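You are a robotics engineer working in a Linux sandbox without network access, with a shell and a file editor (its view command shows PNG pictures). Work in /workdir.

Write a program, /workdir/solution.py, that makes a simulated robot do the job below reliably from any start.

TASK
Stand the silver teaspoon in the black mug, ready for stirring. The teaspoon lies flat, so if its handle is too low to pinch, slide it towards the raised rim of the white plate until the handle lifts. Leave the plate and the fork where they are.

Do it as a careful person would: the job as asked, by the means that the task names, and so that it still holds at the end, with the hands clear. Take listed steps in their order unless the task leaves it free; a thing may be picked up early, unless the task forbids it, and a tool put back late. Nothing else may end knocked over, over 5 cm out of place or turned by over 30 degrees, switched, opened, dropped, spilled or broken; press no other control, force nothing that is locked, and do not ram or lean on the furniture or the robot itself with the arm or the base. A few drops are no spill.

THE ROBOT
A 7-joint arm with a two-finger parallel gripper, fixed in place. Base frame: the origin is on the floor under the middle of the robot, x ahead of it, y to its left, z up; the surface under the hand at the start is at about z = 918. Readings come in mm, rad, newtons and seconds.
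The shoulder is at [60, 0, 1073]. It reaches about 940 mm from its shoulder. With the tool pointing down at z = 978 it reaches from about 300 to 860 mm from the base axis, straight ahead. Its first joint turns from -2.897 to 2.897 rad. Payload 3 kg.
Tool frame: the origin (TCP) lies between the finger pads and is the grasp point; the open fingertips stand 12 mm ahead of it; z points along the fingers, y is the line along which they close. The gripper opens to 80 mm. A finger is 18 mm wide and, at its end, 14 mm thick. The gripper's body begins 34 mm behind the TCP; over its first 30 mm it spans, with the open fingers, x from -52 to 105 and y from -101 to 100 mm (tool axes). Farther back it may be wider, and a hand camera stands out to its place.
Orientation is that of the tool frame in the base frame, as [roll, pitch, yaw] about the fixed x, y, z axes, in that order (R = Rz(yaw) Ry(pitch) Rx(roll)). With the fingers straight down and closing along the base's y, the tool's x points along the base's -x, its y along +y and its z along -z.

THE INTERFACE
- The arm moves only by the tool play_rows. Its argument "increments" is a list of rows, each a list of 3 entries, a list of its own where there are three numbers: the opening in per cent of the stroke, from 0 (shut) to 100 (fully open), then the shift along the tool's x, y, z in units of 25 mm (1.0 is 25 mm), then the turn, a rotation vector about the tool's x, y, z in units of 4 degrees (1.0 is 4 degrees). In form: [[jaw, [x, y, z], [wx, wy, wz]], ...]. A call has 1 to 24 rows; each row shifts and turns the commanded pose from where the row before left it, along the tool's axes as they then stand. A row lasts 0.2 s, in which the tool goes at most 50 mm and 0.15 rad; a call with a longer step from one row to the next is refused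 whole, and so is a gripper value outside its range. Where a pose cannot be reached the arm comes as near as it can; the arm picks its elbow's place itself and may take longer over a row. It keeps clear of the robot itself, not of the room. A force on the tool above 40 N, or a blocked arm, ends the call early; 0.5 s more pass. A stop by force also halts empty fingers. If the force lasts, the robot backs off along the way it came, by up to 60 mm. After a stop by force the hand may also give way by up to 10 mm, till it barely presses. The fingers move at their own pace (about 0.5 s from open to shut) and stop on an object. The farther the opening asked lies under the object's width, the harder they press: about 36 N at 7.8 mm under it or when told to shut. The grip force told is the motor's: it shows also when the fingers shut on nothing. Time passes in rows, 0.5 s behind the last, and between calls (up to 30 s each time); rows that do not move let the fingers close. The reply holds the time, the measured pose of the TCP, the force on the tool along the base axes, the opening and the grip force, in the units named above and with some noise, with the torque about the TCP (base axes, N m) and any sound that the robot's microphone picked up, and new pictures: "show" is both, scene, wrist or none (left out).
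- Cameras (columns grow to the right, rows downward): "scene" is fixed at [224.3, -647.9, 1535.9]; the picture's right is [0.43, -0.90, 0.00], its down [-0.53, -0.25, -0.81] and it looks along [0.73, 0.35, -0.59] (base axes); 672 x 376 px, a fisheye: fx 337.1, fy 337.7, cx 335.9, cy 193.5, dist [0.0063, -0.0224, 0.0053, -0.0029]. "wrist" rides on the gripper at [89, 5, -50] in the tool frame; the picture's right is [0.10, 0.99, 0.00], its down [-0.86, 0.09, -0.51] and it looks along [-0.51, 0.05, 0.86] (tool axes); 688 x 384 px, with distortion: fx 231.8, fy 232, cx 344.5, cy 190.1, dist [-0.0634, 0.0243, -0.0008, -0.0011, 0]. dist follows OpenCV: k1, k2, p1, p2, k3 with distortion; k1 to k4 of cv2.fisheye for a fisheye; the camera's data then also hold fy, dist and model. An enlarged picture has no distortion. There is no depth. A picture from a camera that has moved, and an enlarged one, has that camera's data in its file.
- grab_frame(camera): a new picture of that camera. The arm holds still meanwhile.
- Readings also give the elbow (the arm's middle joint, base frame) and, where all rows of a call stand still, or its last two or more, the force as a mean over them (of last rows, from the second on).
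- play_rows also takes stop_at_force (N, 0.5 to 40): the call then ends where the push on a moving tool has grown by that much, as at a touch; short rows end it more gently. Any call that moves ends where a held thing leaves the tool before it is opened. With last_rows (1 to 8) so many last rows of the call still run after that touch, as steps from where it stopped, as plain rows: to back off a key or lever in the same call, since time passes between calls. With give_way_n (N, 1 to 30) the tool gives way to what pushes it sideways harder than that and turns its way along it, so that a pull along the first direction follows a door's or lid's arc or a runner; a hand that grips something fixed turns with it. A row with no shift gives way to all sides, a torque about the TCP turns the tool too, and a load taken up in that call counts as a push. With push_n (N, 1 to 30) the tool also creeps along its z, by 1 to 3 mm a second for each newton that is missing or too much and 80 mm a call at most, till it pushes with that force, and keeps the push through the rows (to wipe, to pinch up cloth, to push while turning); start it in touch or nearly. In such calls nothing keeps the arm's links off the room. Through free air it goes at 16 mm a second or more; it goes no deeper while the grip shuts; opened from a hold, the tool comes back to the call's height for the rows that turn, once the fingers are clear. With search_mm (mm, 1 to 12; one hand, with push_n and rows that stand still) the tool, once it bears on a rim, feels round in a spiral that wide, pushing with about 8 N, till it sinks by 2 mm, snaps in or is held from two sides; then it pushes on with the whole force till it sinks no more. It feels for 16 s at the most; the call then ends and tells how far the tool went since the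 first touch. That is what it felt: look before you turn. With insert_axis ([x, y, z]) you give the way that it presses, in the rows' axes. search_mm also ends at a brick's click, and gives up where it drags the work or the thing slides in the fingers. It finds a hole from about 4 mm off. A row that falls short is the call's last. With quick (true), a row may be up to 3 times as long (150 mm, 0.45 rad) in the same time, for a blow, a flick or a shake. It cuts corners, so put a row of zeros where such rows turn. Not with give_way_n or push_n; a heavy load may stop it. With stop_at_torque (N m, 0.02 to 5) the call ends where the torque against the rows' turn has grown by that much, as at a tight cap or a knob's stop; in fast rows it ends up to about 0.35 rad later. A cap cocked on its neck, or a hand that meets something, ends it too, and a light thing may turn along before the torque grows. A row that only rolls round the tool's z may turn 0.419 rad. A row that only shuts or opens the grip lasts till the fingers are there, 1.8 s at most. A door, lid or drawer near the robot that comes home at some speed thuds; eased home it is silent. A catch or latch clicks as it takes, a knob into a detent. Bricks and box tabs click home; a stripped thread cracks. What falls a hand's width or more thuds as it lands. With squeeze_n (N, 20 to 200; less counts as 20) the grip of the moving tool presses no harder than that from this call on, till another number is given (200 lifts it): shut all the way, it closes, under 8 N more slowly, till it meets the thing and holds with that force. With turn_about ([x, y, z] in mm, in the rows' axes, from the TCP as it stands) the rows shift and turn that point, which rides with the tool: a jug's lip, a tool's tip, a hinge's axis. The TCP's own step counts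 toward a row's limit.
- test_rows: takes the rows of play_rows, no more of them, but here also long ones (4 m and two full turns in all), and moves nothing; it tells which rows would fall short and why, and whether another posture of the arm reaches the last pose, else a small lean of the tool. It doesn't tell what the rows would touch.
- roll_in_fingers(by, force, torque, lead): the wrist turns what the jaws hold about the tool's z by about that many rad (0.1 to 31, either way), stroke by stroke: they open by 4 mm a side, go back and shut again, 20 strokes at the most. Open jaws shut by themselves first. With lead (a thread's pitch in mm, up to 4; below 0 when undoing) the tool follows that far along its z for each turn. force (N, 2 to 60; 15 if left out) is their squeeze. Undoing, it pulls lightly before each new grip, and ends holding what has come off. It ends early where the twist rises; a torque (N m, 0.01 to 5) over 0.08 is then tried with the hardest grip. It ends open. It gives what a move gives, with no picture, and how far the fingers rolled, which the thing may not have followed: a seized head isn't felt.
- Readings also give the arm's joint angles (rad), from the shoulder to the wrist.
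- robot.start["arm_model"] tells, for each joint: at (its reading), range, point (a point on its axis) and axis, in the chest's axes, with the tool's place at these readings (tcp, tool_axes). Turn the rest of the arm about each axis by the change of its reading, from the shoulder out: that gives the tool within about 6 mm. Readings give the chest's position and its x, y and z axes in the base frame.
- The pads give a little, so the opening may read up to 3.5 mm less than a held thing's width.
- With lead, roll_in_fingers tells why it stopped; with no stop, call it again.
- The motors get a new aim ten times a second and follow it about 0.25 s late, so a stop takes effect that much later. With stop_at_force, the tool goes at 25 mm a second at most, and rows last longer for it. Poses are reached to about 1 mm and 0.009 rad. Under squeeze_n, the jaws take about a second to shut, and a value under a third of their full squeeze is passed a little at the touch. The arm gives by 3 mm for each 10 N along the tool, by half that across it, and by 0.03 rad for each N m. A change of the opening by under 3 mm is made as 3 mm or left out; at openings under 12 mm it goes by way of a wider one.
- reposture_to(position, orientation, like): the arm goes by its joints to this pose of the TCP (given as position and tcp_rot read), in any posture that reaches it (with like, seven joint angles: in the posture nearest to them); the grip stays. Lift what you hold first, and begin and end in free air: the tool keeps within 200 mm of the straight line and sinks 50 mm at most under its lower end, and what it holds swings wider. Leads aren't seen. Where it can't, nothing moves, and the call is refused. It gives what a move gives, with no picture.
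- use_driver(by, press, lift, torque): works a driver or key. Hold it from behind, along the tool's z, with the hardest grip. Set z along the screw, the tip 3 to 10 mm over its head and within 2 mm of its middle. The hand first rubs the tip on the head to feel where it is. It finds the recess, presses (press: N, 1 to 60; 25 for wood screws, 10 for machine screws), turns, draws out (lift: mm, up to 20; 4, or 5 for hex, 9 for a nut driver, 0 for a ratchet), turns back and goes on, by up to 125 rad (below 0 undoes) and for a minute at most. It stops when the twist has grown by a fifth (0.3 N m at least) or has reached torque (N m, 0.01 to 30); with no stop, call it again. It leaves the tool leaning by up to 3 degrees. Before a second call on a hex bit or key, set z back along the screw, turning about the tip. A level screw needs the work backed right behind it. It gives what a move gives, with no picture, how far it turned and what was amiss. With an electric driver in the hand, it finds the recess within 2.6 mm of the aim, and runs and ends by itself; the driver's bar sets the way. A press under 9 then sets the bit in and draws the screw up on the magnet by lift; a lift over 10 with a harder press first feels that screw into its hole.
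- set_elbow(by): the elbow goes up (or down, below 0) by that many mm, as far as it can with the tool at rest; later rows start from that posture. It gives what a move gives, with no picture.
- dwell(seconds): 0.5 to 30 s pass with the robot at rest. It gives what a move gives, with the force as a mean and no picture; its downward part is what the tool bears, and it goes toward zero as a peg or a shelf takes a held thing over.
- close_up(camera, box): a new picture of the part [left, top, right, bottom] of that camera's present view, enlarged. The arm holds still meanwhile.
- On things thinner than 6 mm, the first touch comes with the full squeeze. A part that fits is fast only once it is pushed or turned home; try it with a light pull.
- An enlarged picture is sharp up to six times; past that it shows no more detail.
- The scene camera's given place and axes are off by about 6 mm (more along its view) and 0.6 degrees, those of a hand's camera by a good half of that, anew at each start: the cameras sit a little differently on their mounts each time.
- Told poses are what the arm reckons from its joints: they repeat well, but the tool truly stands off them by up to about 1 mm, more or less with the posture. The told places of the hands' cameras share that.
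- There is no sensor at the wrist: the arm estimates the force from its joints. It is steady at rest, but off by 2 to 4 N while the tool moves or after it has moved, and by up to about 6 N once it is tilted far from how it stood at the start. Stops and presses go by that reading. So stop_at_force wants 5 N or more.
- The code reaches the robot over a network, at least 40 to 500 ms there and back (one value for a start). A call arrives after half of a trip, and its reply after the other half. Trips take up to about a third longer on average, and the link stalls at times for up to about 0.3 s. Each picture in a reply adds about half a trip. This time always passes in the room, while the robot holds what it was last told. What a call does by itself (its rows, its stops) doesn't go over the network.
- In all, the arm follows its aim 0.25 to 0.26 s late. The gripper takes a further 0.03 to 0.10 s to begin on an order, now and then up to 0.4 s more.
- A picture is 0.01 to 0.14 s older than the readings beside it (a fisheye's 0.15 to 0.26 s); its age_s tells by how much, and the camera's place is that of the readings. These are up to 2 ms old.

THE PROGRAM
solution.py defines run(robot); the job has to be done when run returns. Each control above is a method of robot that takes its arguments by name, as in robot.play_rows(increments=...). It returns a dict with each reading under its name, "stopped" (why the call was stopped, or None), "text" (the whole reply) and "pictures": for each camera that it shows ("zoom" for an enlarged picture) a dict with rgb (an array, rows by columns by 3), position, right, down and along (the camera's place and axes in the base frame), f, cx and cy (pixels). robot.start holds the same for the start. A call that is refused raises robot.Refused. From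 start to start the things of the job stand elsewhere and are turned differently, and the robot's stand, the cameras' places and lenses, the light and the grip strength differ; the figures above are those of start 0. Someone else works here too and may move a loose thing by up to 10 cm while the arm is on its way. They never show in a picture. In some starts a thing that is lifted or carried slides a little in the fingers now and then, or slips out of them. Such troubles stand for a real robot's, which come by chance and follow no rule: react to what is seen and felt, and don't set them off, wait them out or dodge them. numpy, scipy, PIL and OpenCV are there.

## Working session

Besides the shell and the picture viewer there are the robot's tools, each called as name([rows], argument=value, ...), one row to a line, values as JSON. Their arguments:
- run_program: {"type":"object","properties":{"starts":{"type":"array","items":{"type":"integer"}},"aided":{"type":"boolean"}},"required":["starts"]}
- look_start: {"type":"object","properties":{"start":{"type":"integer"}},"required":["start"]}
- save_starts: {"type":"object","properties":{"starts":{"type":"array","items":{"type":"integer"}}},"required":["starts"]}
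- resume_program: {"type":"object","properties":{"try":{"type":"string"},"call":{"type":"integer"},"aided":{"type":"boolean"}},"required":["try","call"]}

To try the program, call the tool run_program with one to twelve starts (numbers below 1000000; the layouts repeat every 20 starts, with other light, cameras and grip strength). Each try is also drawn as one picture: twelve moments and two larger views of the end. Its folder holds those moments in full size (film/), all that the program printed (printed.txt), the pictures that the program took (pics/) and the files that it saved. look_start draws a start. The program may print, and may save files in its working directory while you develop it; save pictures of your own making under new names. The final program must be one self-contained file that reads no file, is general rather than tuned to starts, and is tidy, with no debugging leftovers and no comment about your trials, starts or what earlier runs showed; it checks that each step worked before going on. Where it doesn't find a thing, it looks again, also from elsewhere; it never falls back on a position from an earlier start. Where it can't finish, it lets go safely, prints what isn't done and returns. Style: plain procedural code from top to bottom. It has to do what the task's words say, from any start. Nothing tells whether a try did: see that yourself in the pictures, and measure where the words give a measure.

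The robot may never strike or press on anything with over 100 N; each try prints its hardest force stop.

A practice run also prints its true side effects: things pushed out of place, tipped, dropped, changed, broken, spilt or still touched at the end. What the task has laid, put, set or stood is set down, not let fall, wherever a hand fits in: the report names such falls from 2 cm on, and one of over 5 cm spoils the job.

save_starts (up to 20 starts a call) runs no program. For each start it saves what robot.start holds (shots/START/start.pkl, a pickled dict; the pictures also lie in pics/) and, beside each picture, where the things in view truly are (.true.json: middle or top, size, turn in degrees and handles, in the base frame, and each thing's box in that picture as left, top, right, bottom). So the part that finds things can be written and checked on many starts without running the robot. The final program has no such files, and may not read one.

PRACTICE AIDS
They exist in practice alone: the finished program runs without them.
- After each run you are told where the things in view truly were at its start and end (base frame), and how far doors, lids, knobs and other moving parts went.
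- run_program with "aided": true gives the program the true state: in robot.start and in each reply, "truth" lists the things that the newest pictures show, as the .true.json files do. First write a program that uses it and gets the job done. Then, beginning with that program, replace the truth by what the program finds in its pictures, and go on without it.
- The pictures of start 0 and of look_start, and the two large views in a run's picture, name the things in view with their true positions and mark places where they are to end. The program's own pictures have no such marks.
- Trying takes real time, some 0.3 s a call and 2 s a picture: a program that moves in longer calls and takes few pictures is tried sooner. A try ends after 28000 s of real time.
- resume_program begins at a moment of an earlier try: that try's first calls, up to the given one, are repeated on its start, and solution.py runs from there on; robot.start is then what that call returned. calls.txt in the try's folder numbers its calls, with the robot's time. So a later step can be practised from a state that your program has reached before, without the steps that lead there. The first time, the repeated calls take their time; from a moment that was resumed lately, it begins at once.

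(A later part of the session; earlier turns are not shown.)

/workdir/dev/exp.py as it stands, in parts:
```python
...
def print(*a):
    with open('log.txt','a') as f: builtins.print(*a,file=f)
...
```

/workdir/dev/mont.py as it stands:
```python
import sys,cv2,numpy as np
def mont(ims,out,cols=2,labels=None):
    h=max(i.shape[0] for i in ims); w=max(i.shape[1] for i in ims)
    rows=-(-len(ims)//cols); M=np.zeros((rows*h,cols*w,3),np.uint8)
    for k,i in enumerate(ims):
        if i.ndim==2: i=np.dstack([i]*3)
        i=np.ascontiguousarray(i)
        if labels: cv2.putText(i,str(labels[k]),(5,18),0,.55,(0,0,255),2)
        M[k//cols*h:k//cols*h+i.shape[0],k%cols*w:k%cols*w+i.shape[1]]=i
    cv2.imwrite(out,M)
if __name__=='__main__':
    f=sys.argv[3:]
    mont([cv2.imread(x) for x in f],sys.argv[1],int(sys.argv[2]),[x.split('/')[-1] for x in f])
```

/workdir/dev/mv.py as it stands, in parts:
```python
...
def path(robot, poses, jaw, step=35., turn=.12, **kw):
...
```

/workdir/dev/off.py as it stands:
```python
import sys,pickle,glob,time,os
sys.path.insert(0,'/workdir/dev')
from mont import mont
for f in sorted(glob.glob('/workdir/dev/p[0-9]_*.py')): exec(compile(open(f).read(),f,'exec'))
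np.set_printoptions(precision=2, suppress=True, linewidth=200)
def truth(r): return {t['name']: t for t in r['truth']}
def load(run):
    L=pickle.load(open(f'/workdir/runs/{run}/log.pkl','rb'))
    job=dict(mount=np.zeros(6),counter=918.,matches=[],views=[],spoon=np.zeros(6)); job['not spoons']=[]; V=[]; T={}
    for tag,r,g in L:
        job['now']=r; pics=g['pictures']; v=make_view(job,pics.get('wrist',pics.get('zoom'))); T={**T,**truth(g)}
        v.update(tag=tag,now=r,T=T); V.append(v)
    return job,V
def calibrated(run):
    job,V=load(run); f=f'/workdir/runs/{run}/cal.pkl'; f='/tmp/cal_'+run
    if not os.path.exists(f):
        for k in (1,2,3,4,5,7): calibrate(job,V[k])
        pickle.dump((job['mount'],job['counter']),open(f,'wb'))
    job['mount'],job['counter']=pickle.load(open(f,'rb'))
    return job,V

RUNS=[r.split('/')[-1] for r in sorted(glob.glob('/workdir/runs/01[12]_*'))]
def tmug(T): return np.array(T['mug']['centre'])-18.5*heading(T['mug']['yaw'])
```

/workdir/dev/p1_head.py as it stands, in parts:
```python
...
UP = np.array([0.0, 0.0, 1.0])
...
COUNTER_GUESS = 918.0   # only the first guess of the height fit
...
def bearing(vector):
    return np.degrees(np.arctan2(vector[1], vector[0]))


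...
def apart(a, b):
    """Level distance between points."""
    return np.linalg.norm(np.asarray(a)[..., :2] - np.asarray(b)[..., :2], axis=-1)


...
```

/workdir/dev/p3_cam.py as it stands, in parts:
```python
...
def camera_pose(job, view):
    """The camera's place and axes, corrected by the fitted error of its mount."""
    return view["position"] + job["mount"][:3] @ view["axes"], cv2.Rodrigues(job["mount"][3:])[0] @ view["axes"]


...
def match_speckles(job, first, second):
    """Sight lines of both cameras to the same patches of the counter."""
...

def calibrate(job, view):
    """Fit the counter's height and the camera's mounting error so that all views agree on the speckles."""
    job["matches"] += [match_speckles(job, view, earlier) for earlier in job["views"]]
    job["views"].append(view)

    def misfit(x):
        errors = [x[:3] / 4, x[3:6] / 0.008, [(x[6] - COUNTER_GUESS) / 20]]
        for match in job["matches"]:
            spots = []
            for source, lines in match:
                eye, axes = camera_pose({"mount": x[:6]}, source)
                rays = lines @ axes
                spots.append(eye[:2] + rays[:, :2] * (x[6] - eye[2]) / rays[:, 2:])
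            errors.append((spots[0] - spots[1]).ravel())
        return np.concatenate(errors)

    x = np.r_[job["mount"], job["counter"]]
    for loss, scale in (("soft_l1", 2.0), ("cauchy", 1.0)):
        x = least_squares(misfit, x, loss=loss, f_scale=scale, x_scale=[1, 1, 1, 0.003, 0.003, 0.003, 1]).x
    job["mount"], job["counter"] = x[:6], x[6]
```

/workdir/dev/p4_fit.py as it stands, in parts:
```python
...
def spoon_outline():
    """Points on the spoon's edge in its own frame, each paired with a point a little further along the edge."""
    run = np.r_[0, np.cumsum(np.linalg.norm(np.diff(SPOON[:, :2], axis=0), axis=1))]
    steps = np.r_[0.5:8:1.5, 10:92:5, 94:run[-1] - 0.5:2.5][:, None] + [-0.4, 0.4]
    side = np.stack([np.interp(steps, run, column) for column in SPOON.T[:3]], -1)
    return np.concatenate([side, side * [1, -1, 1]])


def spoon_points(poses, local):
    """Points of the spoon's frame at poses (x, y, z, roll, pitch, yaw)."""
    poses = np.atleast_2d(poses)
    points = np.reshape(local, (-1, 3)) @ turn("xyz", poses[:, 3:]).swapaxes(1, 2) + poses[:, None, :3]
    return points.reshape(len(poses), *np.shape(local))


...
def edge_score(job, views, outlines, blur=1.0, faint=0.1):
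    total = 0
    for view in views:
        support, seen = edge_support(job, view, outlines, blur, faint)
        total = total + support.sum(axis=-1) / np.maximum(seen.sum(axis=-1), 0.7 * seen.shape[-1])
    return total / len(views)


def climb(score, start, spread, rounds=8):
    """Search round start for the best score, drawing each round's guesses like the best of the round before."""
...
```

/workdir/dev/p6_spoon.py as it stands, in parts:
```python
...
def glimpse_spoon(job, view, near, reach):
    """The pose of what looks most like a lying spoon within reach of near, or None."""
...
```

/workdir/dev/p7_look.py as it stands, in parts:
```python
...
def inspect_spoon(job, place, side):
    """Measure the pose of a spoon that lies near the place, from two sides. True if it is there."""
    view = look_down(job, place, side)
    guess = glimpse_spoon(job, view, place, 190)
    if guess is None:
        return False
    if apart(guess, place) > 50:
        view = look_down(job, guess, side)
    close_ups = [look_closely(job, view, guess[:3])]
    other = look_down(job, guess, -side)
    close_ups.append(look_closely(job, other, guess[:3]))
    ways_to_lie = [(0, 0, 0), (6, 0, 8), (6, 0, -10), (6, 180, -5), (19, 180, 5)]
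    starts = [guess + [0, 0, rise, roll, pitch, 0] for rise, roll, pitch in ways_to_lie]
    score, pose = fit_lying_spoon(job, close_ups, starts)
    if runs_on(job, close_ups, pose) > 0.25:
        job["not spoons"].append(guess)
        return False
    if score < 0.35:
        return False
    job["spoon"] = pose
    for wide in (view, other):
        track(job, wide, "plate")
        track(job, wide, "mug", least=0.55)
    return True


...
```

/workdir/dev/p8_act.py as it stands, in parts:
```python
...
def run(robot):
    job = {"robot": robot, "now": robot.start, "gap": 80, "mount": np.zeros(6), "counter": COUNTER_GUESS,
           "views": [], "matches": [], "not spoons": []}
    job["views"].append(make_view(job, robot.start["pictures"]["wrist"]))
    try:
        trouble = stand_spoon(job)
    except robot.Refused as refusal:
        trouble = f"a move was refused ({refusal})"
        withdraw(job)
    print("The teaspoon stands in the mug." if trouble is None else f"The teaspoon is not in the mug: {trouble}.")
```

```bash
cd /workdir; cat runs/013_start36/log.txt | cut -c1-220; echo; grep -v "calibrate\|find_upright" runs/013_start22/log.txt | cut -c1-200; grep STOP runs/013_start24/log.txt
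```

```text
 > locate_plate_and_mug t=0.0
   - calibrate None 901.8 
   - calibrate None 915.3 
   - calibrate None 948.9 
   - find_upright mug (0.70,[504.64 476.97   1.  ])  
   - find_upright mug (0.69,[504.6  479.23   0.99])  
   - find_upright mug (0.25,[ 594.41 -530.51    0.99])  
   - calibrate None 907.8 
   - find_upright mug (0.67,[501.1  485.73   1.  ])  
   - find_upright plate (0.75,[496.07  44.54   1.  ])  
   - find_upright plate (0.74,[494.85  43.53   1.  ])  
   - find_upright plate (0.78,[496.1   45.18   1.01])  
   - calibrate None 907.5 
   - find_upright plate (0.73,[496.06  43.47   1.01])  
 < locate_plate_and_mug () w=80.0 h=239.1 q=[ 0.3 -1.2 -0.1  2.9 -0.1  1.2  0.2] true [495.0, 42.0, 922.0] -6.0 0 [2.5s]
 > inspect_spoon t=19.0
   - calibrate None 906.3 
   - glimpse_spoon [494.1  43.5 912.3   0.    0.   -4. ]  
   - calibrate None 906.3 
   - fit_lying_spoon (0.52,[495.4  43.5 912.8  -3.2   0.4  -6.1])  
   - runs_on -0.03  
   - find_upright plate (0.68,[493.89  43.17   1.01])  
   - find_upright mug (0.56,[499.72 490.9    0.99])  
   - find_upright plate (0.61,[494.3  43.4   1. ])  
   - find_upright mug (0.00,None)  
 < inspect_spoon True w=80.0 h=160.7 q=[ 0.3 -0.5 -0.1  2.6 -0.2  0.9  0.8] true [495.0, 42.0, 922.0] -6.0 0 [2.1s]
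 - plan_slide ([501.5  43.4 927. ],R,[437.3  85.  918.8  -3.2   7.5 -36.1])  
 > slide_to_rim t=26.7
   > hover t=26.7
   < hover [501.5  43.2 927. ] w=24.1 h=61.1 q=[ 0.3 -0.2 -0.3  2.5 -0.1  0.7  0.2] true [495.0, 42.0, 922.0] -6.0 0 
   shut 22 4.3 [502.2, 43.7, 927.0]
 < slide_to_rim None w=4.1 h=26.3 q=[ 0.4 -0.2 -0.2  2.7  0.1  0.8  0.7] true [495.0, 42.0, 922.0] -6.0 0 
 > inspect_spoon t=46.0
   - calibrate None 906.3 
   - glimpse_spoon [438.5  90.7 912.3   0.    0.  -44. ]  
   - calibrate None 906.4 
   - fit_lying_spoon (0.40,[437.3  90.8 913.8 -10.4   1.  -43.1])  
   - runs_on 0.00  
   - find_upright plate (0.76,[492.92  42.6    1.  ])  
   - find_upright mug (0.11,[591.91 412.77   1.01])  
   - find_upright plate (0.63,[492.48  43.95   0.99])  
   - find_upright mug (0.02,[574.65 367.66   1.  ])  
 < inspect_spoon True w=80.0 h=159.9 q=[ 0.3 -0.7  0.1  2.7 -0.1  1.   0.9] true [437.0, 86.0, 928.0] -38.0 10 [2.3s]
 - plan_slide ([443.2  88.  936.1],R,[441.   92.1 918.9 -10.4   7.5 -43.1])  
 > slide_to_rim t=53.3
   > hover t=53.3
   < hover None w=23.8 h=69.4 q=[ 0.2 -0.3 -0.   2.7 -0.   0.8  1. ] true [437.0, 86.0, 928.0] -38.0 10 
 < slide_to_rim None w=23.8 h=69.4 q=[ 0.2 -0.3 -0.   2.7 -0.   0.8  1. ] true [437.0, 86.0, 928.0] -38.0 10 
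 > inspect_spoon t=60.0
   - calibrate None 906.4 
   - glimpse_spoon [438.9  90.7 912.4   0.    0.  -44. ]  
   - calibrate None 906.5 
   - fit_lying_spoon (0.46,[435.4  86.6 919.4  -6.8   6.8 -37.9])  
   - runs_on -0.00  
   - find_upright plate (0.73,[493.39  42.15   1.  ])  
   - find_upright mug (0.10,[602.59 419.48   1.  ])  
   - find_upright plate (0.63,[493.51  43.23   1.  ])  
   - find_upright mug (-0.01,[630.53 358.64   1.01])  
 < inspect_spoon True w=79.7 h=159.8 q=[ 0.3 -0.7  0.1  2.7 -0.   1.   0.9] true [437.0, 86.0, 928.0] -38.0 10 [2.7s]
 > pick_up t=68.0
   > hover t=68.0
   < hover [392.8 117.3 926.8] w=32.0 h=60.2 q=[ 0.6 -0.5 -0.1  2.9 -1.1  0.7 -1.1] true [437.0, 86.0, 928.0] -38.0 10 
   shut 47 9.3 [393.4, 116.9, 926.4]
   - fit_held_spoon True [-57.    0.1  82.    0.2  46.4] [92. -0. 88.] w=9.3 
 < pick_up True w=9.3 h=150.2 q=[ 0.8 -0.5 -0.6  2.5 -0.3  1.1 -2. ] true [489.0, 49.0, 1025.0] -37.0 46 
 > carry_to_mug t=88.3
   - plan_upright R  
   STOP 51 stopped in row 12: the held thing left the tool; the commanded pose is [-1.6, -1.3, -1.7] [507.7, 317.3, 1137.3] 0.0
   - follow False [507.7, 317.3, 1137.3] q=[ 0.6 -0.3 -0.   2.5  0.3  0.3 -0.4] 
 < carry_to_mug False w=0.0 h=230.8 q=[ 0.6 -0.3 -0.   2.5  0.3  0.3 -0.4] true [489.0, 49.0, 1025.0] -37.0 46 
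 > inspect_spoon t=98.2
   - calibrate None 907.0 
   - glimpse_spoon [ 567.7  333.3  913.     0.     0.  -140. ]  
   - calibrate None 906.9 [0.8s]
   - fit_lying_spoon (0.50,[ 573.2  338.9  908.2  -19.2   -0.7 -141. ])  
   - runs_on -0.01  
   - find_upright plate (0.10,[527.96 177.7    1.02])  
   - find_upright mug (0.47,[499.14 484.98   1.01])  
   - find_upright plate (0.58,[493.83  42.91   1.01])  
   - find_upright mug (0.59,[499.93 483.88   1.01])  
 < inspect_spoon True w=80.0 h=161.2 q=[ 0.5 -0.   0.2  2.1 -0.1  1.   1.2] true [576.0, 336.0, 916.0] -141.0 13 [2.8s]
 - plan_slide None  

 > locate_plate_and_mug t=0.0
 < locate_plate_and_mug () w=80.0 h=240.2 q=[ 0.5 -1.   0.4  2.7  0.1  1.2  1. ] true [421.0, 202.0, 924.0] -1.0 0 [3.0s]
 > inspect_spoon t=21.4
   - glimpse_spoon [420.1 199.9 916.7   0.    0.    0. ]  
   - fit_lying_spoon (0.60,[421.5 201.8 917.4  -2.9  -0.1  -0.4])  
   - runs_on -0.04  
 < inspect_spoon True w=80.0 h=160.6 q=[ 0.4 -0.6  0.2  2.6  0.   1.   1. ] true [421.0, 202.0, 924.0] -1.0 0 [2.3s]
 - plan_slide ([427.5 202.3 931.4],R,[353.5 226.6 923.3  -2.9   7.5 -20.4])  
 > slide_to_rim t=29.4
   > hover t=29.4
   < hover [427.5 202.  931.4] w=23.8 h=61.2 q=[ 0.4 -0.2  0.1  2.6  0.   0.8  0.5] true [421.0, 202.0, 924.0] -1.0 0 
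   shut 24 4.8 [427.3, 201.7, 930.8]
 < slide_to_rim None w=5.0 h=28.5 q=[ 0.5 -0.3  0.1  2.7  0.2  0.8  0.8] true [421.0, 202.0, 924.0] -1.0 0 
 > inspect_spoon t=49.0
   - glimpse_spoon [353.7 230.2 916.9   0.    0.  -24. ]  
   - fit_lying_spoon (0.58,[354.  226.5 924.7  -0.6   8.  -20.4])  
   - runs_on -0.05  
 < inspect_spoon True w=80.0 h=160.4 q=[ 0.4 -0.7  0.4  2.7  0.1  1.   1. ] true [355.0, 227.0, 931.0] -20.0 8 [2.5s]
 > pick_up t=56.3
   > hover t=56.3
   < hover [305.2 245.4 933.1] w=32.0 h=61.7 q=[ 0.9 -0.5  0.2  2.9 -0.9  0.8 -1.1] true [355.0, 227.0, 931.0] -20.0 8 
   shut 39 8.8 [304.6, 245.0, 933.3]
   - fit_held_spoon True [-52.9   0.6  90.4  -0.1  46.8] [88. -1. 86.] w=8.6 
 < pick_up True w=8.6 h=150.6 q=[ 1.  -0.5 -0.4  2.6 -0.2  1.1 -2. ] true [411.0, 206.0, 1027.0] -19.0 45 
 > carry_to_mug t=76.3
   - plan_upright R  
   - fit_held_spoon True [-52.4   0.5 101.3  -1.7  47.6] [86. -3. 87.] w=8.6 
 < carry_to_mug True w=8.6 h=237.3 q=[-0.  -0.2  0.7  2.3 -0.2  0.4  0.5] true [507.0, 372.0, 1097.0] -156.0 84 
 > lower_into_mug t=84.1
   - fit_held_spoon True [-52.6   0.2  96.4  -1.4  46.5] [88. -3. 85.] w=8.6 
   STOP 49 stopped in row 19: the force on the tool changed by as much as was ask [-1.1, -0.5, 1.5] [564.9, 496.4, 1038.3] 8.6
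   - follow False [564.9, 496.4, 1038.3] q=[ 0.2  0.4  0.7  1.9 -1.1  0.5  1.2] 
 < lower_into_mug True w=8.6 h=127.6 q=[ 0.2  0.4  0.7  1.9 -1.1  0.5  1.2] true [562.0, 495.0, 1057.0] -154.0 83 
 > spoon_stands_in_mug t=99.7
   - standing_score 1.00  
 < spoon_stands_in_mug True w=79.6 h=239.6 q=[ 0.3  0.1  0.9  1.8 -0.5  1.2  1.5] true [573.0, 498.0, 983.0] -160.0 70 [1.7s]
   STOP 47 stopped in row 20: the force on the tool changed by as much as was ask [-2.5, 1.0, 2.0] [354.7, 701.3, 1051.1] 8.7
```

View /workdir/runs/013_start36/film.png

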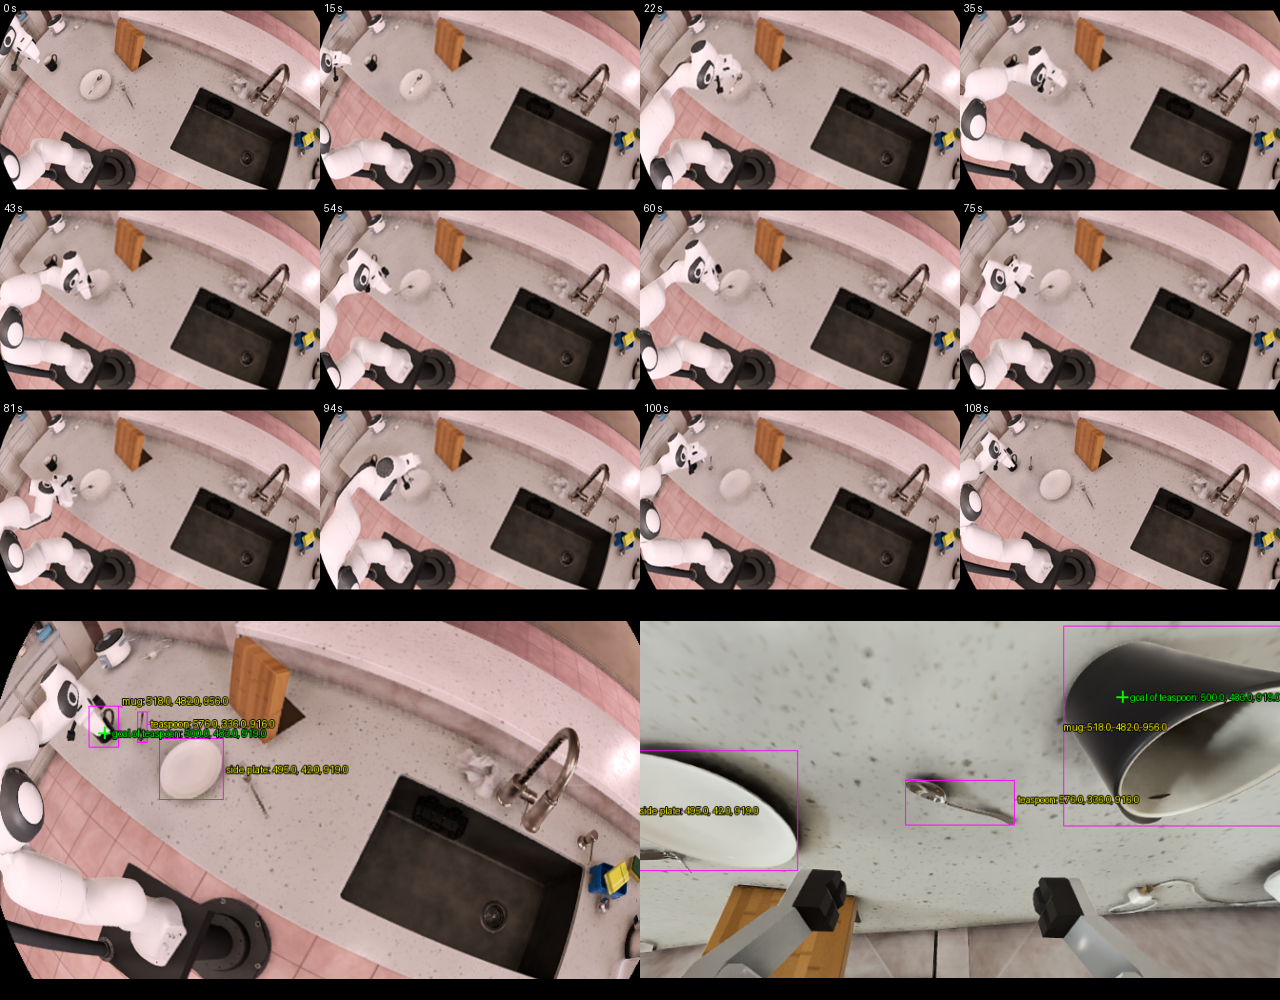

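```bash
cd /workdir; cat > dev/ed.py <<'E'
def sub(f,a,b):
    import glob
    f=glob.glob(f'/workdir/dev/{f}*')[0]
    s=open(f).read(); assert s.count(a)==1,(f,a,s.count(a)); open(f,'w').write(s.replace(a,b))
def func(f,name,text):
    import glob,re
    f=glob.glob(f'/workdir/dev/{f}*')[0]
    s=open(f).read(); a=s.index(f'\ndef {name}(')+1; m=re.search(r'\n\n\n',s[a:]); b=a+m.start()+1 if m else len(s)
    open(f,'w').write(s[:a]+text.lstrip('\n')+s[b:])
E
cat > /tmp/e.py <<'E'
import sys; sys.path.insert(0,'/workdir/dev')
from ed import *
func('p3','calibrate','''
def calibrate(job, view):
    """Fit the counter's height and the camera's mounting error so that all views agree on the speckles."""
    job["matches"] += [match_speckles(job, view, earlier) for earlier in job["views"]]
    job["views"].append(view)
    height, doubt = job["known height"]

    def misfit(x, tolerance):
        errors = [x[:3], x[3:6] / 0.002, [(x[6] - height) / doubt]]
        for match in job["matches"]:
            spots = []
            for source, lines in match:
                eye, axes = camera_pose({"mount": x[:6]}, source)
                rays = lines @ axes
                spots.append(eye[:2] + rays[:, :2] * (x[6] - eye[2]) / rays[:, 2:])
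            errors.append(tolerance * np.arcsinh((spots[0] - spots[1]).ravel() / tolerance))
        return np.concatenate(errors)

    x = np.r_[job["mount"], job["counter"]]
    for tolerance in (3.0, 0.6):
        x = least_squares(misfit, x, x_scale=[1, 1, 1, 0.003, 0.003, 0.003, 1], ftol=1e-4, args=(tolerance,)).x
    job["mount"], job["counter"] = x[:6], x[6]
''')
func('p6','fit_lying_spoon','''
def fit_lying_spoon(job, views, guess, eye):
    """The best score and pose of the spoon's outline, either face up, near a level guess made from the eye."""
    outline = spoon_outline()

    def score(poses, blur=1.2):
        return edge_score(job, views, spoon_points(poses, outline), blur)

    heights = job["counter"] + np.mgrid[0:46:3, 2:40:3].reshape(2, -1, 1)
    rays = spoon_points(guess, [(-60, 0, 8), (45, 0, 8)])[0] - eye
    handle, bowl = eye + rays[:, None] * (heights - eye[2]) / rays[:, None, 2:]
    span = bowl - handle
    fits = []
    for roll, up in ((0, 1), (180, -1)):
        pitch = up * 5 - np.degrees(np.arctan2(span[:, 2], apart(bowl, handle)))
        poses = np.c_[bowl - span * 3 / 7 - up * 7 * UP, np.full(len(span), roll), pitch, bearing(span.T)]
        for start in poses[np.argsort(-score(poses, 2.5))[[0, 4]]]:
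            pose = climb(lambda poses: score(poses, 2.5), start, np.array([3, 3, 3, 6, 2, 2]), rounds=5)
            pose = climb(score, pose, np.array([1, 1, 1, 4, 1, 0.5]), rounds=6)
            fits.append((score(pose)[0], pose))
    return max(fits, key=lambda fit: fit[0])
''')
sub('p7','''    if apart(guess, place) > 50:
''','''    eye = camera_pose(job, view)[0]
    if apart(guess, place) > 50:
''')
sub('p7','''    ways_to_lie = [(0, 0, 0), (6, 0, 8), (6, 0, -10), (6, 180, -5), (19, 180, 5)]
    starts = [guess + [0, 0, rise, roll, pitch, 0] for rise, roll, pitch in ways_to_lie]
    score, pose = fit_lying_spoon(job, close_ups, starts)
''','''    score, pose = fit_lying_spoon(job, close_ups, guess, eye)
''')
sub('p8','''           "views": [], "matches"''','''           "known height": (COUNTER_GUESS, 3.0), "views": [], "matches"''')
E
python /tmp/e.py; python - <<'E'
s=open('/workdir/dev/off.py').read()
s=s.replace("job['not spoons']=[];","job['not spoons']=[]; job['known height']=(918.,3.);").replace("T={**T,**truth(g)}","T={**T,**(truth(g) if 'truth' in g else {})}")
open('/workdir/dev/off.py','w').write(s)
E
rm /tmp/cal_*; cat > dev/t.py <<'E'
from off import *
for run in (RUNS+['013_start36','013_start24','013_start22'])[int(sys.argv[1])::2]:
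    job,V=load(run); z=V[5]['T']['side plate']['foot_top_z'][0]; out=[]; t0=time.time()
    job['views']=[V[0]]
    for v in [v for v in V[1:] if v['tag'] in('survey','mug','sight','locate_plate_and_mug','look_across','look_down')][:9]:
        calibrate(job,v); out.append(round(job['counter']-z,1))
    print(run,'C',*out,job['mount']*[1,1,1,57,57,57],round(time.time()-t0,1))
    Z=[k for k,v in enumerate(V) if v['tag']=='zoom']
    for a,b in zip(Z[::2],Z[1::2]):
        t=V[a]['T']['teaspoon']; g=glimpse_spoon(job,V[a-1],np.array(t['centre']),150); t0=time.time()
        s,y=fit_lying_spoon(job,[V[a],V[b]],g,camera_pose(job,V[a-1])[0]); print(run,'F',a,f'{s:.2f}',(y-[*t['centre'][:2],z,0,0,t['yaw']]).round(1),t['tilt'],round(time.time()-t0,1))
E
(OMP_NUM_THREADS=1 python dev/t.py 0 > /tmp/a & OMP_NUM_THREADS=1 python dev/t.py 1 > /tmp/b; wait); cat /tmp/a /tmp/b | sort -k2,2 -s
```

```text
011_start0 C -0.3 1.3 1.4 2.2 -0.4 -0.4 -0.5 -0.6 [-0.43 -0.91  0.33  0.35  0.46 -0.33] 2.2
011_start19 C 3.0 1.6 1.7 -0.4 -0.5 -0.6 -0.6 -0.6 [ 1.72 -2.99  0.71 -0.1  -0.41  0.08] 1.7
011_start8 C -2.8 -4.0 -3.3 0.5 -0.1 -0.3 -0.2 0.0 [ 0.43 -2.09 -6.65  0.22 -0.21 -0.31] 1.8
012_start14 C 4.9 1.2 1.8 0.2 0.0 0.3 0.4 0.5 [ 1.   -3.37 -0.42 -0.14  0.4   0.09] 1.6
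012_start22 C -4.4 -1.1 -2.1 -0.7 -0.5 -0.7 -0.6 -0.5 -0.4 [-2.76  1.04 -3.86  0.46  0.05 -0.4 ] 2.2
012_start24 C -5.0 -4.6 -4.5 -1.3 -1.2 -1.1 -1.1 -1.0 [-2.26 -1.92 -3.35  0.13 -0.35  0.18] 1.7
012_start26 C 0.2 -0.3 0.1 -1.5 -1.7 -1.9 -1.8 -2.0 [-3.86  0.35  1.79  0.18 -0.17 -0.02] 1.8
012_start31 C 9.1 3.7 4.4 2.6 2.3 2.0 2.1 2.1 1.7 [-0.4  -4.87 -2.14 -0.09  0.14 -0.53] 2.2
012_start36 C -0.2 -1.8 -3.6 0.7 1.3 1.2 1.4 1.4 1.3 [ 3.5  -2.63 -2.36 -0.37  0.04  0.03] 2.3
013_start36 C 0.4 2.3 3.1 -0.9 -1.4 -2.4 -2.5 -2.6 -2.5 [ 3.55 -5.66  0.28 -0.24 -0.04  0.05] 2.5
013_start22 C -3.5 -3.4 -2.7 -1.1 -0.8 -0.6 -0.3 -0.2 -0.1 [-2.72  1.88 -4.14  0.41  0.07 -0.45] 2.3
011_start17 C 3.1 -1.8 -1.6 1.0 0.2 0.8 0.8 0.9 [ 2.45 -0.5  -3.14  0.03 -0.27  0.24] 2.2
011_start7 C -1.4 -1.5 -1.2 0.3 0.2 0.3 0.4 0.3 [ 2.76  1.15 -0.89 -0.14  0.12  0.14] 1.8
011_start9 C 10.8 3.3 3.5 0.9 1.1 1.0 1.1 1.1 1.4 [ 1.78 -4.16  0.32 -0.05 -0.07  0.17] 2.2
012_start21 C 1.4 0.6 0.1 0.4 0.2 0.3 0.2 0.2 [ 0.44  0.77  0.98 -0.1  -0.04  0.01] 1.7
012_start23 C -0.0 -0.8 0.4 0.5 0.0 0.2 0.1 0.1 [-2.31  1.64 -1.8   0.61 -0.23  0.05] 1.8
012_start25 C -0.6 -3.4 -5.2 -0.6 -0.9 -0.9 -0.8 -0.7 -0.9 [ 0.03 -3.25 -5.13  0.24 -0.07  0.16] 2.2
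012_start30 C 1.6 4.1 4.1 0.4 -0.6 -0.5 -0.6 -0.6 [ 3.29  0.14  4.69 -0.21  0.23 -0.02] 1.6
012_start32 C 2.1 -2.1 -1.9 0.6 0.1 0.1 -0.1 -0.1 [-1.47 -0.74 -3.05  0.12 -0.09  0.13] 1.6
012_start38 C 2.7 0.8 1.8 0.2 -0.5 -0.9 -0.8 -0.9 [-1.07 -1.74 -0.37  0.05  0.2   0.01] 1.8
013_start24 C -3.9 -3.0 -2.7 1.4 0.6 0.1 -0.3 -0.4 -0.6 [-2.35 -1.99 -3.54  0.2  -0.35  0.16] 2.3
011_start0 F 6 0.58 [ 0.9  0.2  5.3  1.4 -0.4 -0. ] 0 0.4
011_start0 F 11 0.58 [ 0.5  0.4 12.4 -2.4  8.   0.6] 8 0.4
011_start19 F 6 0.58 [ 0.6 -1.2  6.9 -1.6  0.8 -0. ] 0 0.4
011_start19 F 11 0.62 [ 0.7  0.  13.2 -0.4  8.7  0.1] 8 0.4
011_start8 F 6 0.58 [ 1.3 -0.1  7.2 -2.2  0.4 -0.4] 0 0.4
011_start8 F 11 0.56 [ 0.8 -0.8 13.8 -2.9  7.8 -0.6] 8 0.4
012_start14 F 6 0.56 [ 0.7  0.7  7.9 -1.8  0.   0.1] 0 0.4
012_start14 F 11 0.57 [-0.   0.6 13.3  1.   8.2  0.1] 9 0.4
012_start22 F 6 0.59 [ 0.2 -0.4  6.7 -3.6 -0.1  0.4] 0 0.4
012_start22 F 11 0.60 [-0.2 -0.1 11.8 -1.2  7.1 -0.4] 8 0.4
012_start22 F 19 0.53 [-0.4 -0.4 12.4 -0.5  7.1 -0.1] 8 0.4
012_start24 F 6 0.60 [ 1.1 -0.6  6.5 -2.9  0.4 -0.5] 0 0.4
012_start24 F 11 0.58 [-0.1 -0.9 11.9 -2.2  7.9 -0.3] 8 0.4
012_start26 F 6 0.56 [ 0.4  0.5  4.6 -0.3  0.6  0.2] 0 0.4
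012_start26 F 11 0.57 [ 0.2  0.5  9.9 -2.5  7.7  0.3] 8 0.4
012_start31 F 6 0.65 [ 0.7 -1.8  8.7 -2.5  0.5 -0.2] 0 0.4
012_start31 F 11 0.66 [-0.1 -2.4 15.7 -4.4  8.5 -0.1] 8 0.4
012_start31 F 19 0.60 [-0.9 -0.6 15.2  2.4  7.7  0.2] 9 0.4
012_start36 F 6 0.54 [-0.4  0.8  8.6 -2.5  0.5  0.1] 0 0.4
012_start36 F 11 0.53 [ 0.1  0.8 14.7 -1.1  8.   0.2] 8 0.4
012_start36 F 19 0.51 [-0.   1.4 14.3  1.4  7.8 -0. ] 8 0.4
013_start36 F 7 0.53 [ 0.2  1.1  4.4 -1.5  0.4  0.2] 0 0.4
013_start36 F 12 0.47 [-1.4  0.5 10.7 -9.6  7.4  0.2] 10 0.4
013_start36 F 17 0.46 [ -1.4   0.6  10.5 -10.1   7.6   0.1] 10 0.4
013_start36 F 24 0.49 [ -3.2   2.7  -2.3 -15.6   0.6   0.6] 13 0.4
013_start22 F 8 0.59 [ 0.5 -0.2  6.5 -3.  -0.1  0.6] 0 0.4
013_start22 F 13 0.58 [-1.  -0.3 14.1  0.2  8.3 -0.3] 8 0.4
011_start17 F 6 0.56 [ 1.2  0.9  8.2 -2.  -0.3  0.2] 0 0.4
011_start17 F 11 0.58 [ 1.1  1.1 13.6  1.1  7.8  0. ] 8 0.4
011_start7 F 6 0.59 [ 0.2 -0.   7.3 -2.5  0.   0. ] 0 0.4
011_start7 F 11 0.59 [ 0.5  0.6 11.9  0.5  6.7 -0.7] 8 0.4
011_start9 F 6 0.58 [ 1.  -0.7  7.9 -1.2  0.8  0.5] 0 0.4
011_start9 F 11 0.53 [-0.2  0.2 14.8 -1.4  8.1 -0.1] 8 0.4
011_start9 F 19 0.51 [ 0.2 -0.1 14.  -2.5  7.3 -0.2] 7 0.4
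012_start21 F 6 0.57 [ 1.2  0.4  6.7 -2.9  0.5 -0.1] 0 0.4
012_start21 F 11 0.57 [-0.2  0.6 13.2  0.5  8.1 -0.7] 8 0.4
012_start23 F 6 0.58 [-0.8 -1.9  6.7 -3.2  0.5  0.2] 0 0.4
012_start23 F 11 0.57 [-1.1 -1.7 13.1 -3.   8.5  0.2] 8 0.4
012_start25 F 6 0.55 [ 1.  -0.8  6.4 -4.9  0.5 -0.3] 0 0.4
012_start25 F 11 0.54 [-0.1 -0.2 12.3 -0.9  8.2 -0.1] 8 0.4
012_start25 F 19 0.55 [ -1.5  -1.7  13.  -12.1   7.9  -0. ] 11 0.4
012_start30 F 6 0.56 [ 0.3  0.9  6.1 -0.1 -0.4  0.2] 0 0.4
012_start30 F 11 0.57 [ 0.7  2.  11.1  3.7  6.7 -1.2] 8 0.4
012_start32 F 6 0.77 [ 0.7  0.2  6.1 -2.9  0.6  0.3] 0 0.4
012_start32 F 11 0.73 [ 0.2 -0.3 12.9 -4.1  8.8 -0.3] 8 0.4
012_start38 F 6 0.59 [ 0.3  0.3  5.8 -2.6 -0.5 -0.1] 0 0.4
012_start38 F 11 0.60 [-0.4  0.3 12.3  2.7  8.2  0.6] 9 0.4
013_start24 F 7 0.61 [ 1.3 -0.6  6.2 -2.7 -0.3 -0.3] 0 0.4
013_start24 F 12 0.57 [ 0.2 -1.3 12.8 -2.7  7.8 -0.2] 7 0.4
```

```bash
cd /workdir; ls dev runs | head -100; cat dev/mk.sh; wc -l dev/p*; cat dev/p1_head* dev/p2_arm* dev/p3_cam*
```

```text
dev:
aided.py
base.py
data.py
ed.py
exp.py
kin.py
mk.sh
mont.py
mv.py
off.py
p1_head.py
p2_arm.py
p3_cam.py
p4_fit.py
p5_find.py
p6_spoon.py
p7_look.py
p8_act.py
t.py
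t2.py
trace.py

runs:
002_start2
003_start2
005_start2
006_start2
007_start2
008_start0
008_start2
008_start7
009_start0
009_start1
009_start10
009_start13
009_start7
009_start9
010_start1
010_start7
010_start9
011_start0
011_start17
011_start19
011_start7
011_start8
011_start9
012_start14
012_start21
012_start22
012_start23
012_start24
012_start25
012_start26
012_start30
012_start31
012_start32
012_start36
012_start38
013_start22
013_start24
013_start36
#!/bin/bash
cd /workdir/dev; cat p[0-9]_*.py "$@" > ../solution.py; python -m py_compile ../solution.py; wc -l ../solution.py
   52 dev/p1_head.py
  104 dev/p2_arm.py
  127 dev/p3_cam.py
   72 dev/p4_fit.py
   67 dev/p5_find.py
   99 dev/p6_spoon.py
   89 dev/p7_look.py
  268 dev/p8_act.py
  878 total
"""Stand the teaspoon, bowl down, in the mug.

The wrist camera finds the plate, the spoon and the mug. A handle that lies too low is slid up over
the plate's rim; the spoon is then pinched near the handle's end, turned upright and set down on
the bottom of the mug. Lengths are in mm, angles in degrees and joint angles in rad.
"""
import cv2
import numpy as np
from scipy import ndimage
from scipy.optimize import least_squares
from scipy.spatial.transform import Rotation

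UP = np.array([0.0, 0.0, 1.0])
FINGERTIP = 12.3        # how far the fingertips stand ahead of the TCP
COUNTER_GUESS = 918.0   # only the first guess of the height fit
END_GRIP = -53.0        # where the handle is pinched, from the spoon's middle
GRIP_TILT = 38.0        # the hand's tilt for that pinch; tilted the other way, it holds the spoon upright
PLATE_RADIUS, PLATE_HEIGHT, PLATE_FLOOR = 99.0, 20.5, 6.0
MUG_RADIUS, MUG_FOOT_RADIUS, MUG_HEIGHT, MUG_FLOOR = 39.5, 35.5, 95.0, 6.0


# ---------------------------------------------------------------- geometry

def turn(axis, degrees):
    return Rotation.from_euler(axis, degrees, degrees=True).as_matrix()


def heading(degrees):
    return np.array([np.cos(np.radians(degrees)), np.sin(np.radians(degrees)), 0.0])


def bearing(vector):
    return np.degrees(np.arctan2(vector[1], vector[0]))


def wrap(degrees):
    return (degrees + 180) % 360 - 180


def apart(a, b):
    """Level distance between points."""
    return np.linalg.norm(np.asarray(a)[..., :2] - np.asarray(b)[..., :2], axis=-1)


def angle_between(A, B):
    return np.degrees(Rotation.from_matrix(A.T @ B).magnitude())


def tool_frame(azimuth, tilt=0.0, flipped=False):
    """Fingers tilted from straight down towards azimuth; the camera is behind them, or ahead if flipped."""
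    return turn("z", azimuth) @ turn("y", 180 - tilt) @ turn("z", 180 if flipped else 0)


# ---------------------------------------------------------------- arm

def arm_pose(job, joints):
    """TCP, tool frame, and a point on and the direction of each joint's axis."""
    model = job["robot"].start["arm_model"]
    R, shift = np.eye(3), np.array(job["robot"].start["chest position"], float)
    points, axes = [], []
    for axis, point, angle in zip(np.array(model["axis"]), np.array(model["point"]), joints - np.array(model["at"])):
        points.append(R @ point + shift)
        axes.append(R @ axis)
        step = cv2.Rodrigues(axis * angle)[0]
        shift = shift + R @ (point - step @ point)
        R = R @ step
    frame = Rotation.from_matrix(R @ np.array(model["tool_axes"]).T).as_matrix()
    return R @ model["tcp"] + shift, frame, np.array(points), np.array(axes)


def solve_arm(job, p, R, seed, least_bend):
    """Joints near seed that reach the pose well inside their ranges, or None."""
    low, high = np.array(job["robot"].start["arm_model"]["range"]).T
    low, high = low + 0.13, high - 0.13
    low[2], high[2] = -0.6, 0.6     # elbow up
    low[3] = 0.65                   # elbow never stretched straight
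    low[5] = least_bend
    joints = np.clip(seed, low, high)
    for _ in range(50):
        at, frame, points, axes = arm_pose(job, joints)
        error = np.r_[p - at, 300 * Rotation.from_matrix(R @ frame.T).as_rotvec()]
        if np.linalg.norm(error) < 1:
            return joints
        J = np.vstack([np.cross(axes, at - points).T, 300 * axes.T])
        ease = np.array([1, 1, 0.1, 1, 1, 1, 1])
        for _ in range(2):
            step = ease * (J.T @ np.linalg.solve((J * ease) @ J.T + 100 * np.eye(6), error))
            ease = ease * ~(((joints <= low) & (step < 0)) | ((joints >= high) & (step > 0)))
        joints = np.clip(joints + step / max(1, np.abs(step).max() / 0.4), low, high)
    return None


def posture(job, poses, least_bend=-0.4):
    """Joints for the first pose from which the others follow in turn; the nearest to the present ones."""
    now = np.array(job["now"]["joint angles"])
    swing = np.radians(bearing(poses[0][0]))
    found = []
    for seed in [now] + [[swing, 0, 0, 2.3, 0, 0.9, roll] for roll in (-2.7, -0.8, 1.1)]:
        first = joints = solve_arm(job, *poses[0], seed, least_bend)
        for p, R in poses[1:]:
            joints = None if joints is None else solve_arm(job, p, R, joints, least_bend)
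        if joints is not None:
            found.append(first)
    return min(found, key=lambda joints: np.linalg.norm(joints - now), default=None)


def tool(job):
    return np.array(job["now"]["position"], float), Rotation.from_euler("xyz", job["now"]["tcp_rot"]).as_matrix()


def follow(job, poses, step=30.0, twist=7.0, **options):
    """Move through the poses, at most step mm and twist degrees a row. True if the tool got there."""
    p, R = tool(job)
    rows = []
    for goal, frame in poses:
        spin = Rotation.from_matrix(R.T @ frame).as_rotvec()
        count = int(np.ceil(max(1, np.linalg.norm(goal - p) / step, np.degrees(np.linalg.norm(spin)) / twist)))
        for _ in range(count):
            rows.append([job["gap"] / 0.8, (R.T @ (goal - p) / count / 25).tolist(),
                         (np.degrees(spin) / count / 4).tolist()])
            R = R @ Rotation.from_rotvec(spin / count).as_matrix()
        p = goal
    for first in range(0, len(rows), 24):
        job["now"] = job["robot"].play_rows(increments=rows[first:first + 24], **options)
        if job["now"]["stopped"]:
            return False
    at, frame = tool(job)
    return np.linalg.norm(at - p) < 5 and angle_between(frame, R) < 3


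def shift_by(job, offset, **options):
    p, R = tool(job)
    return follow(job, [(p + offset, R)], **options)


def set_gap(job, gap):
    job["gap"] = gap
    shift_by(job, np.zeros(3))


def holding(job):
    return job["gap"] == 0 and job["now"]["gripper_width"] > 0.9


def travel(job, p, R, then=()):
    """Go straight to p, turning the tool the way round that lets the arm go on to the poses in then."""
    joints = posture(job, [(p, R), *then], least_bend=0.3)
    if joints is None:
        joints = posture(job, [(p, R), *then])
    if joints is None:
        return False
    start, now = tool(job)[0], np.array(job["now"]["joint angles"])
    count = int(max(np.linalg.norm(p - start) / 30, np.linalg.norm(joints - now) / 0.12)) + 1
    way = [(start + (p - start) * t, arm_pose(job, now + (joints - now) * t)[1]) for t in np.arange(1, count) / count]
    return follow(job, way + [(p, R)], step=35, twist=8)


# ---------------------------------------------------------------- camera

def make_view(job, picture):
    view = {"fy": picture["f"], "dist": np.zeros(5), **picture}
    view["axes"] = np.array([picture["right"], picture["down"], picture["along"]])
    view["light"] = np.log(picture["rgb"].astype(np.float32).mean(axis=2) + 20)
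    view["black"] = np.clip((np.float32(np.percentile(view["light"], 85)) - view["light"] - 0.6) / 0.6, 0, 1)
    colour = np.log(cv2.blur(picture["rgb"].astype(np.float32), (5, 5)) + 20)
    warmth = colour[..., 0] - colour[..., 2]
    view["wood"] = np.float32(warmth - np.median(warmth[view["light"] >= np.median(view["light"])]) > 0.45)
    view["slopes"] = {}
    view["clear"] = np.ones(view["light"].shape, np.float32)
    p, R = tool(job)
    inner = job["now"]["gripper_width"] / 2
    for side in (-1, 1):
        finger = [(x, side * (inner + y), z) for x in (-14, 14) for y, z in ((-3, 15), (19, 15), (3, -25), (34, -25))]
        pixels = project(job, view, p + np.array(finger) @ R.T)[0]
        cv2.fillConvexPoly(view["clear"], cv2.convexHull(pixels.astype(np.int32)), 0)
    return view


def look(job):
    return make_view(job, job["robot"].grab_frame(camera="wrist")["pictures"]["wrist"])


def look_closely(job, view, point):
    """An enlarged picture of the part of the present view round the point."""
    half = np.array([180, 100])
    middle = np.clip(project(job, view, point)[0], half, view["light"].shape[::-1] - half).astype(int)
    box = np.r_[middle - half, middle + half].tolist()
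    return make_view(job, job["robot"].close_up(camera="wrist", box=box)["pictures"]["zoom"])


def camera_pose(job, view):
    """The camera's place and axes, corrected by the fitted error of its mount."""
    return view["position"] + job["mount"][:3] @ view["axes"], cv2.Rodrigues(job["mount"][3:])[0] @ view["axes"]


def project(job, view, points):
    """Pixels of base-frame points, and whether they are in the picture."""
    eye, axes = camera_pose(job, view)
    local = (points - eye) @ axes.T
    depth = np.maximum(local[..., 2], 1)
    x, y = local[..., 0] / depth, local[..., 1] / depth
    k1, k2, p1, p2, k3 = view["dist"]
    r2 = np.minimum(x * x + y * y, 3.5)
    gain = 1 + r2 * (k1 + r2 * (k2 + r2 * k3))
    u = view["cx"] + view["f"] * (x * gain + 2 * p1 * x * y + p2 * (r2 + 2 * x * x))
    v = view["cy"] + view["fy"] * (y * gain + 2 * p2 * x * y + p1 * (r2 + 2 * y * y))
    rows, columns = view["light"].shape
    return np.stack([u, v], -1), (depth > 1) & (r2 < 3.5) & (u > 1) & (u < columns - 2) & (v > 1) & (v < rows - 2)


def sample(image, pixels):
    grid = np.clip(pixels, -9, 9999).astype(np.float32).reshape(-1, pixels.shape[-2], 2)
    values = cv2.remap(image, grid, None, cv2.INTER_LINEAR, borderMode=cv2.BORDER_REPLICATE)
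    return values.reshape(pixels.shape[:-1] + image.shape[2:])


def seen_at(job, view, points, layer="light"):
    """What the picture shows at the points, and whether they are in view and not behind a finger."""
    pixels, inside = project(job, view, points)
    return sample(view[layer], pixels), inside & (sample(view["clear"], pixels) > 0.9)


def level_grid(centre, half, pitch, height):
    steps = np.arange(-half, half + 1e-6, pitch)
    x, y = np.meshgrid(centre[0] + steps, centre[1] + steps, indexing="ij")
    return np.dstack([x, y, np.full_like(x, height)])


def aim_point(job, view):
    """Where the middle of the picture meets the counter."""
    return view["position"] + view["along"] * (view["position"][2] - job["counter"]) / max(-view["along"][2], 0.5)


def match_speckles(job, first, second):
    """Sight lines of both cameras to the same patches of the counter."""
    pitch, half, slack = 1.25, 18, 20
    grid = level_grid((aim_point(job, first) + aim_point(job, second)) / 2, 320, pitch, job["counter"])
    tops, usable = [], True
    for view in (first, second):
        light, seen = seen_at(job, view, grid)
        tops.append(cv2.GaussianBlur(light, (0, 0), 1) - cv2.GaussianBlur(light, (0, 0), 3.5))
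        smooth = cv2.GaussianBlur(light, (0, 0), 3)
        even = ndimage.maximum_filter(smooth, 9) - ndimage.minimum_filter(smooth, 9) < 0.2
        usable = usable & ndimage.minimum_filter(seen & even, 2 * half + 1)
    pairs = []
    places = range(half + slack, len(grid) - half - slack, 24)
    for i, j in ((i, j) for i in places for j in places if usable[i, j]):
        reach = half + slack
        fit = cv2.matchTemplate(tops[1][i - reach:i + reach + 1, j - reach:j + reach + 1],
                                tops[0][i - half:i + half + 1, j - half:j + half + 1], cv2.TM_CCOEFF_NORMED)
        a, b = np.unravel_index(fit.argmax(), fit.shape)
        if fit[a, b] > 0.7 and 0 < min(a, b) and max(a, b) < 2 * slack and (fit > 0.8 * fit[a, b]).sum() < 16:
            fine = [(line[0] - line[2]) / (2 * (line[0] - 2 * line[1] + line[2]) - 1e-9)
                    for line in (fit[a - 1:a + 2, b], fit[a, b - 1:b + 2])]
            pairs.append([grid[i, j], grid[i, j] + pitch * np.array([a + fine[0] - slack, b + fine[1] - slack, 0])])
    lines = []
    for view, points in zip((first, second), np.reshape(pairs, (-1, 2, 3)).swapaxes(0, 1)):
        eye, axes = camera_pose(job, view)
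        lines.append((view, (points - eye) @ axes.T))
    return lines


def calibrate(job, view):
    """Fit the counter's height and the camera's mounting error so that all views agree on the speckles."""
    job["matches"] += [match_speckles(job, view, earlier) for earlier in job["views"]]
    job["views"].append(view)
    height, doubt = job["known height"]

    def misfit(x, tolerance):
        errors = [x[:3], x[3:6] / 0.002, [(x[6] - height) / doubt]]
        for match in job["matches"]:
            spots = []
            for source, lines in match:
                eye, axes = camera_pose({"mount": x[:6]}, source)
                rays = lines @ axes
                spots.append(eye[:2] + rays[:, :2] * (x[6] - eye[2]) / rays[:, 2:])
            errors.append(tolerance * np.arcsinh((spots[0] - spots[1]).ravel() / tolerance))
        return np.concatenate(errors)

    x = np.r_[job["mount"], job["counter"]]
    for tolerance in (3.0, 0.6):
        x = least_squares(misfit, x, x_scale=[1, 1, 1, 0.003, 0.003, 0.003, 1], ftol=1e-4, args=(tolerance,)).x
    job["mount"], job["counter"] = x[:6], x[6]
```

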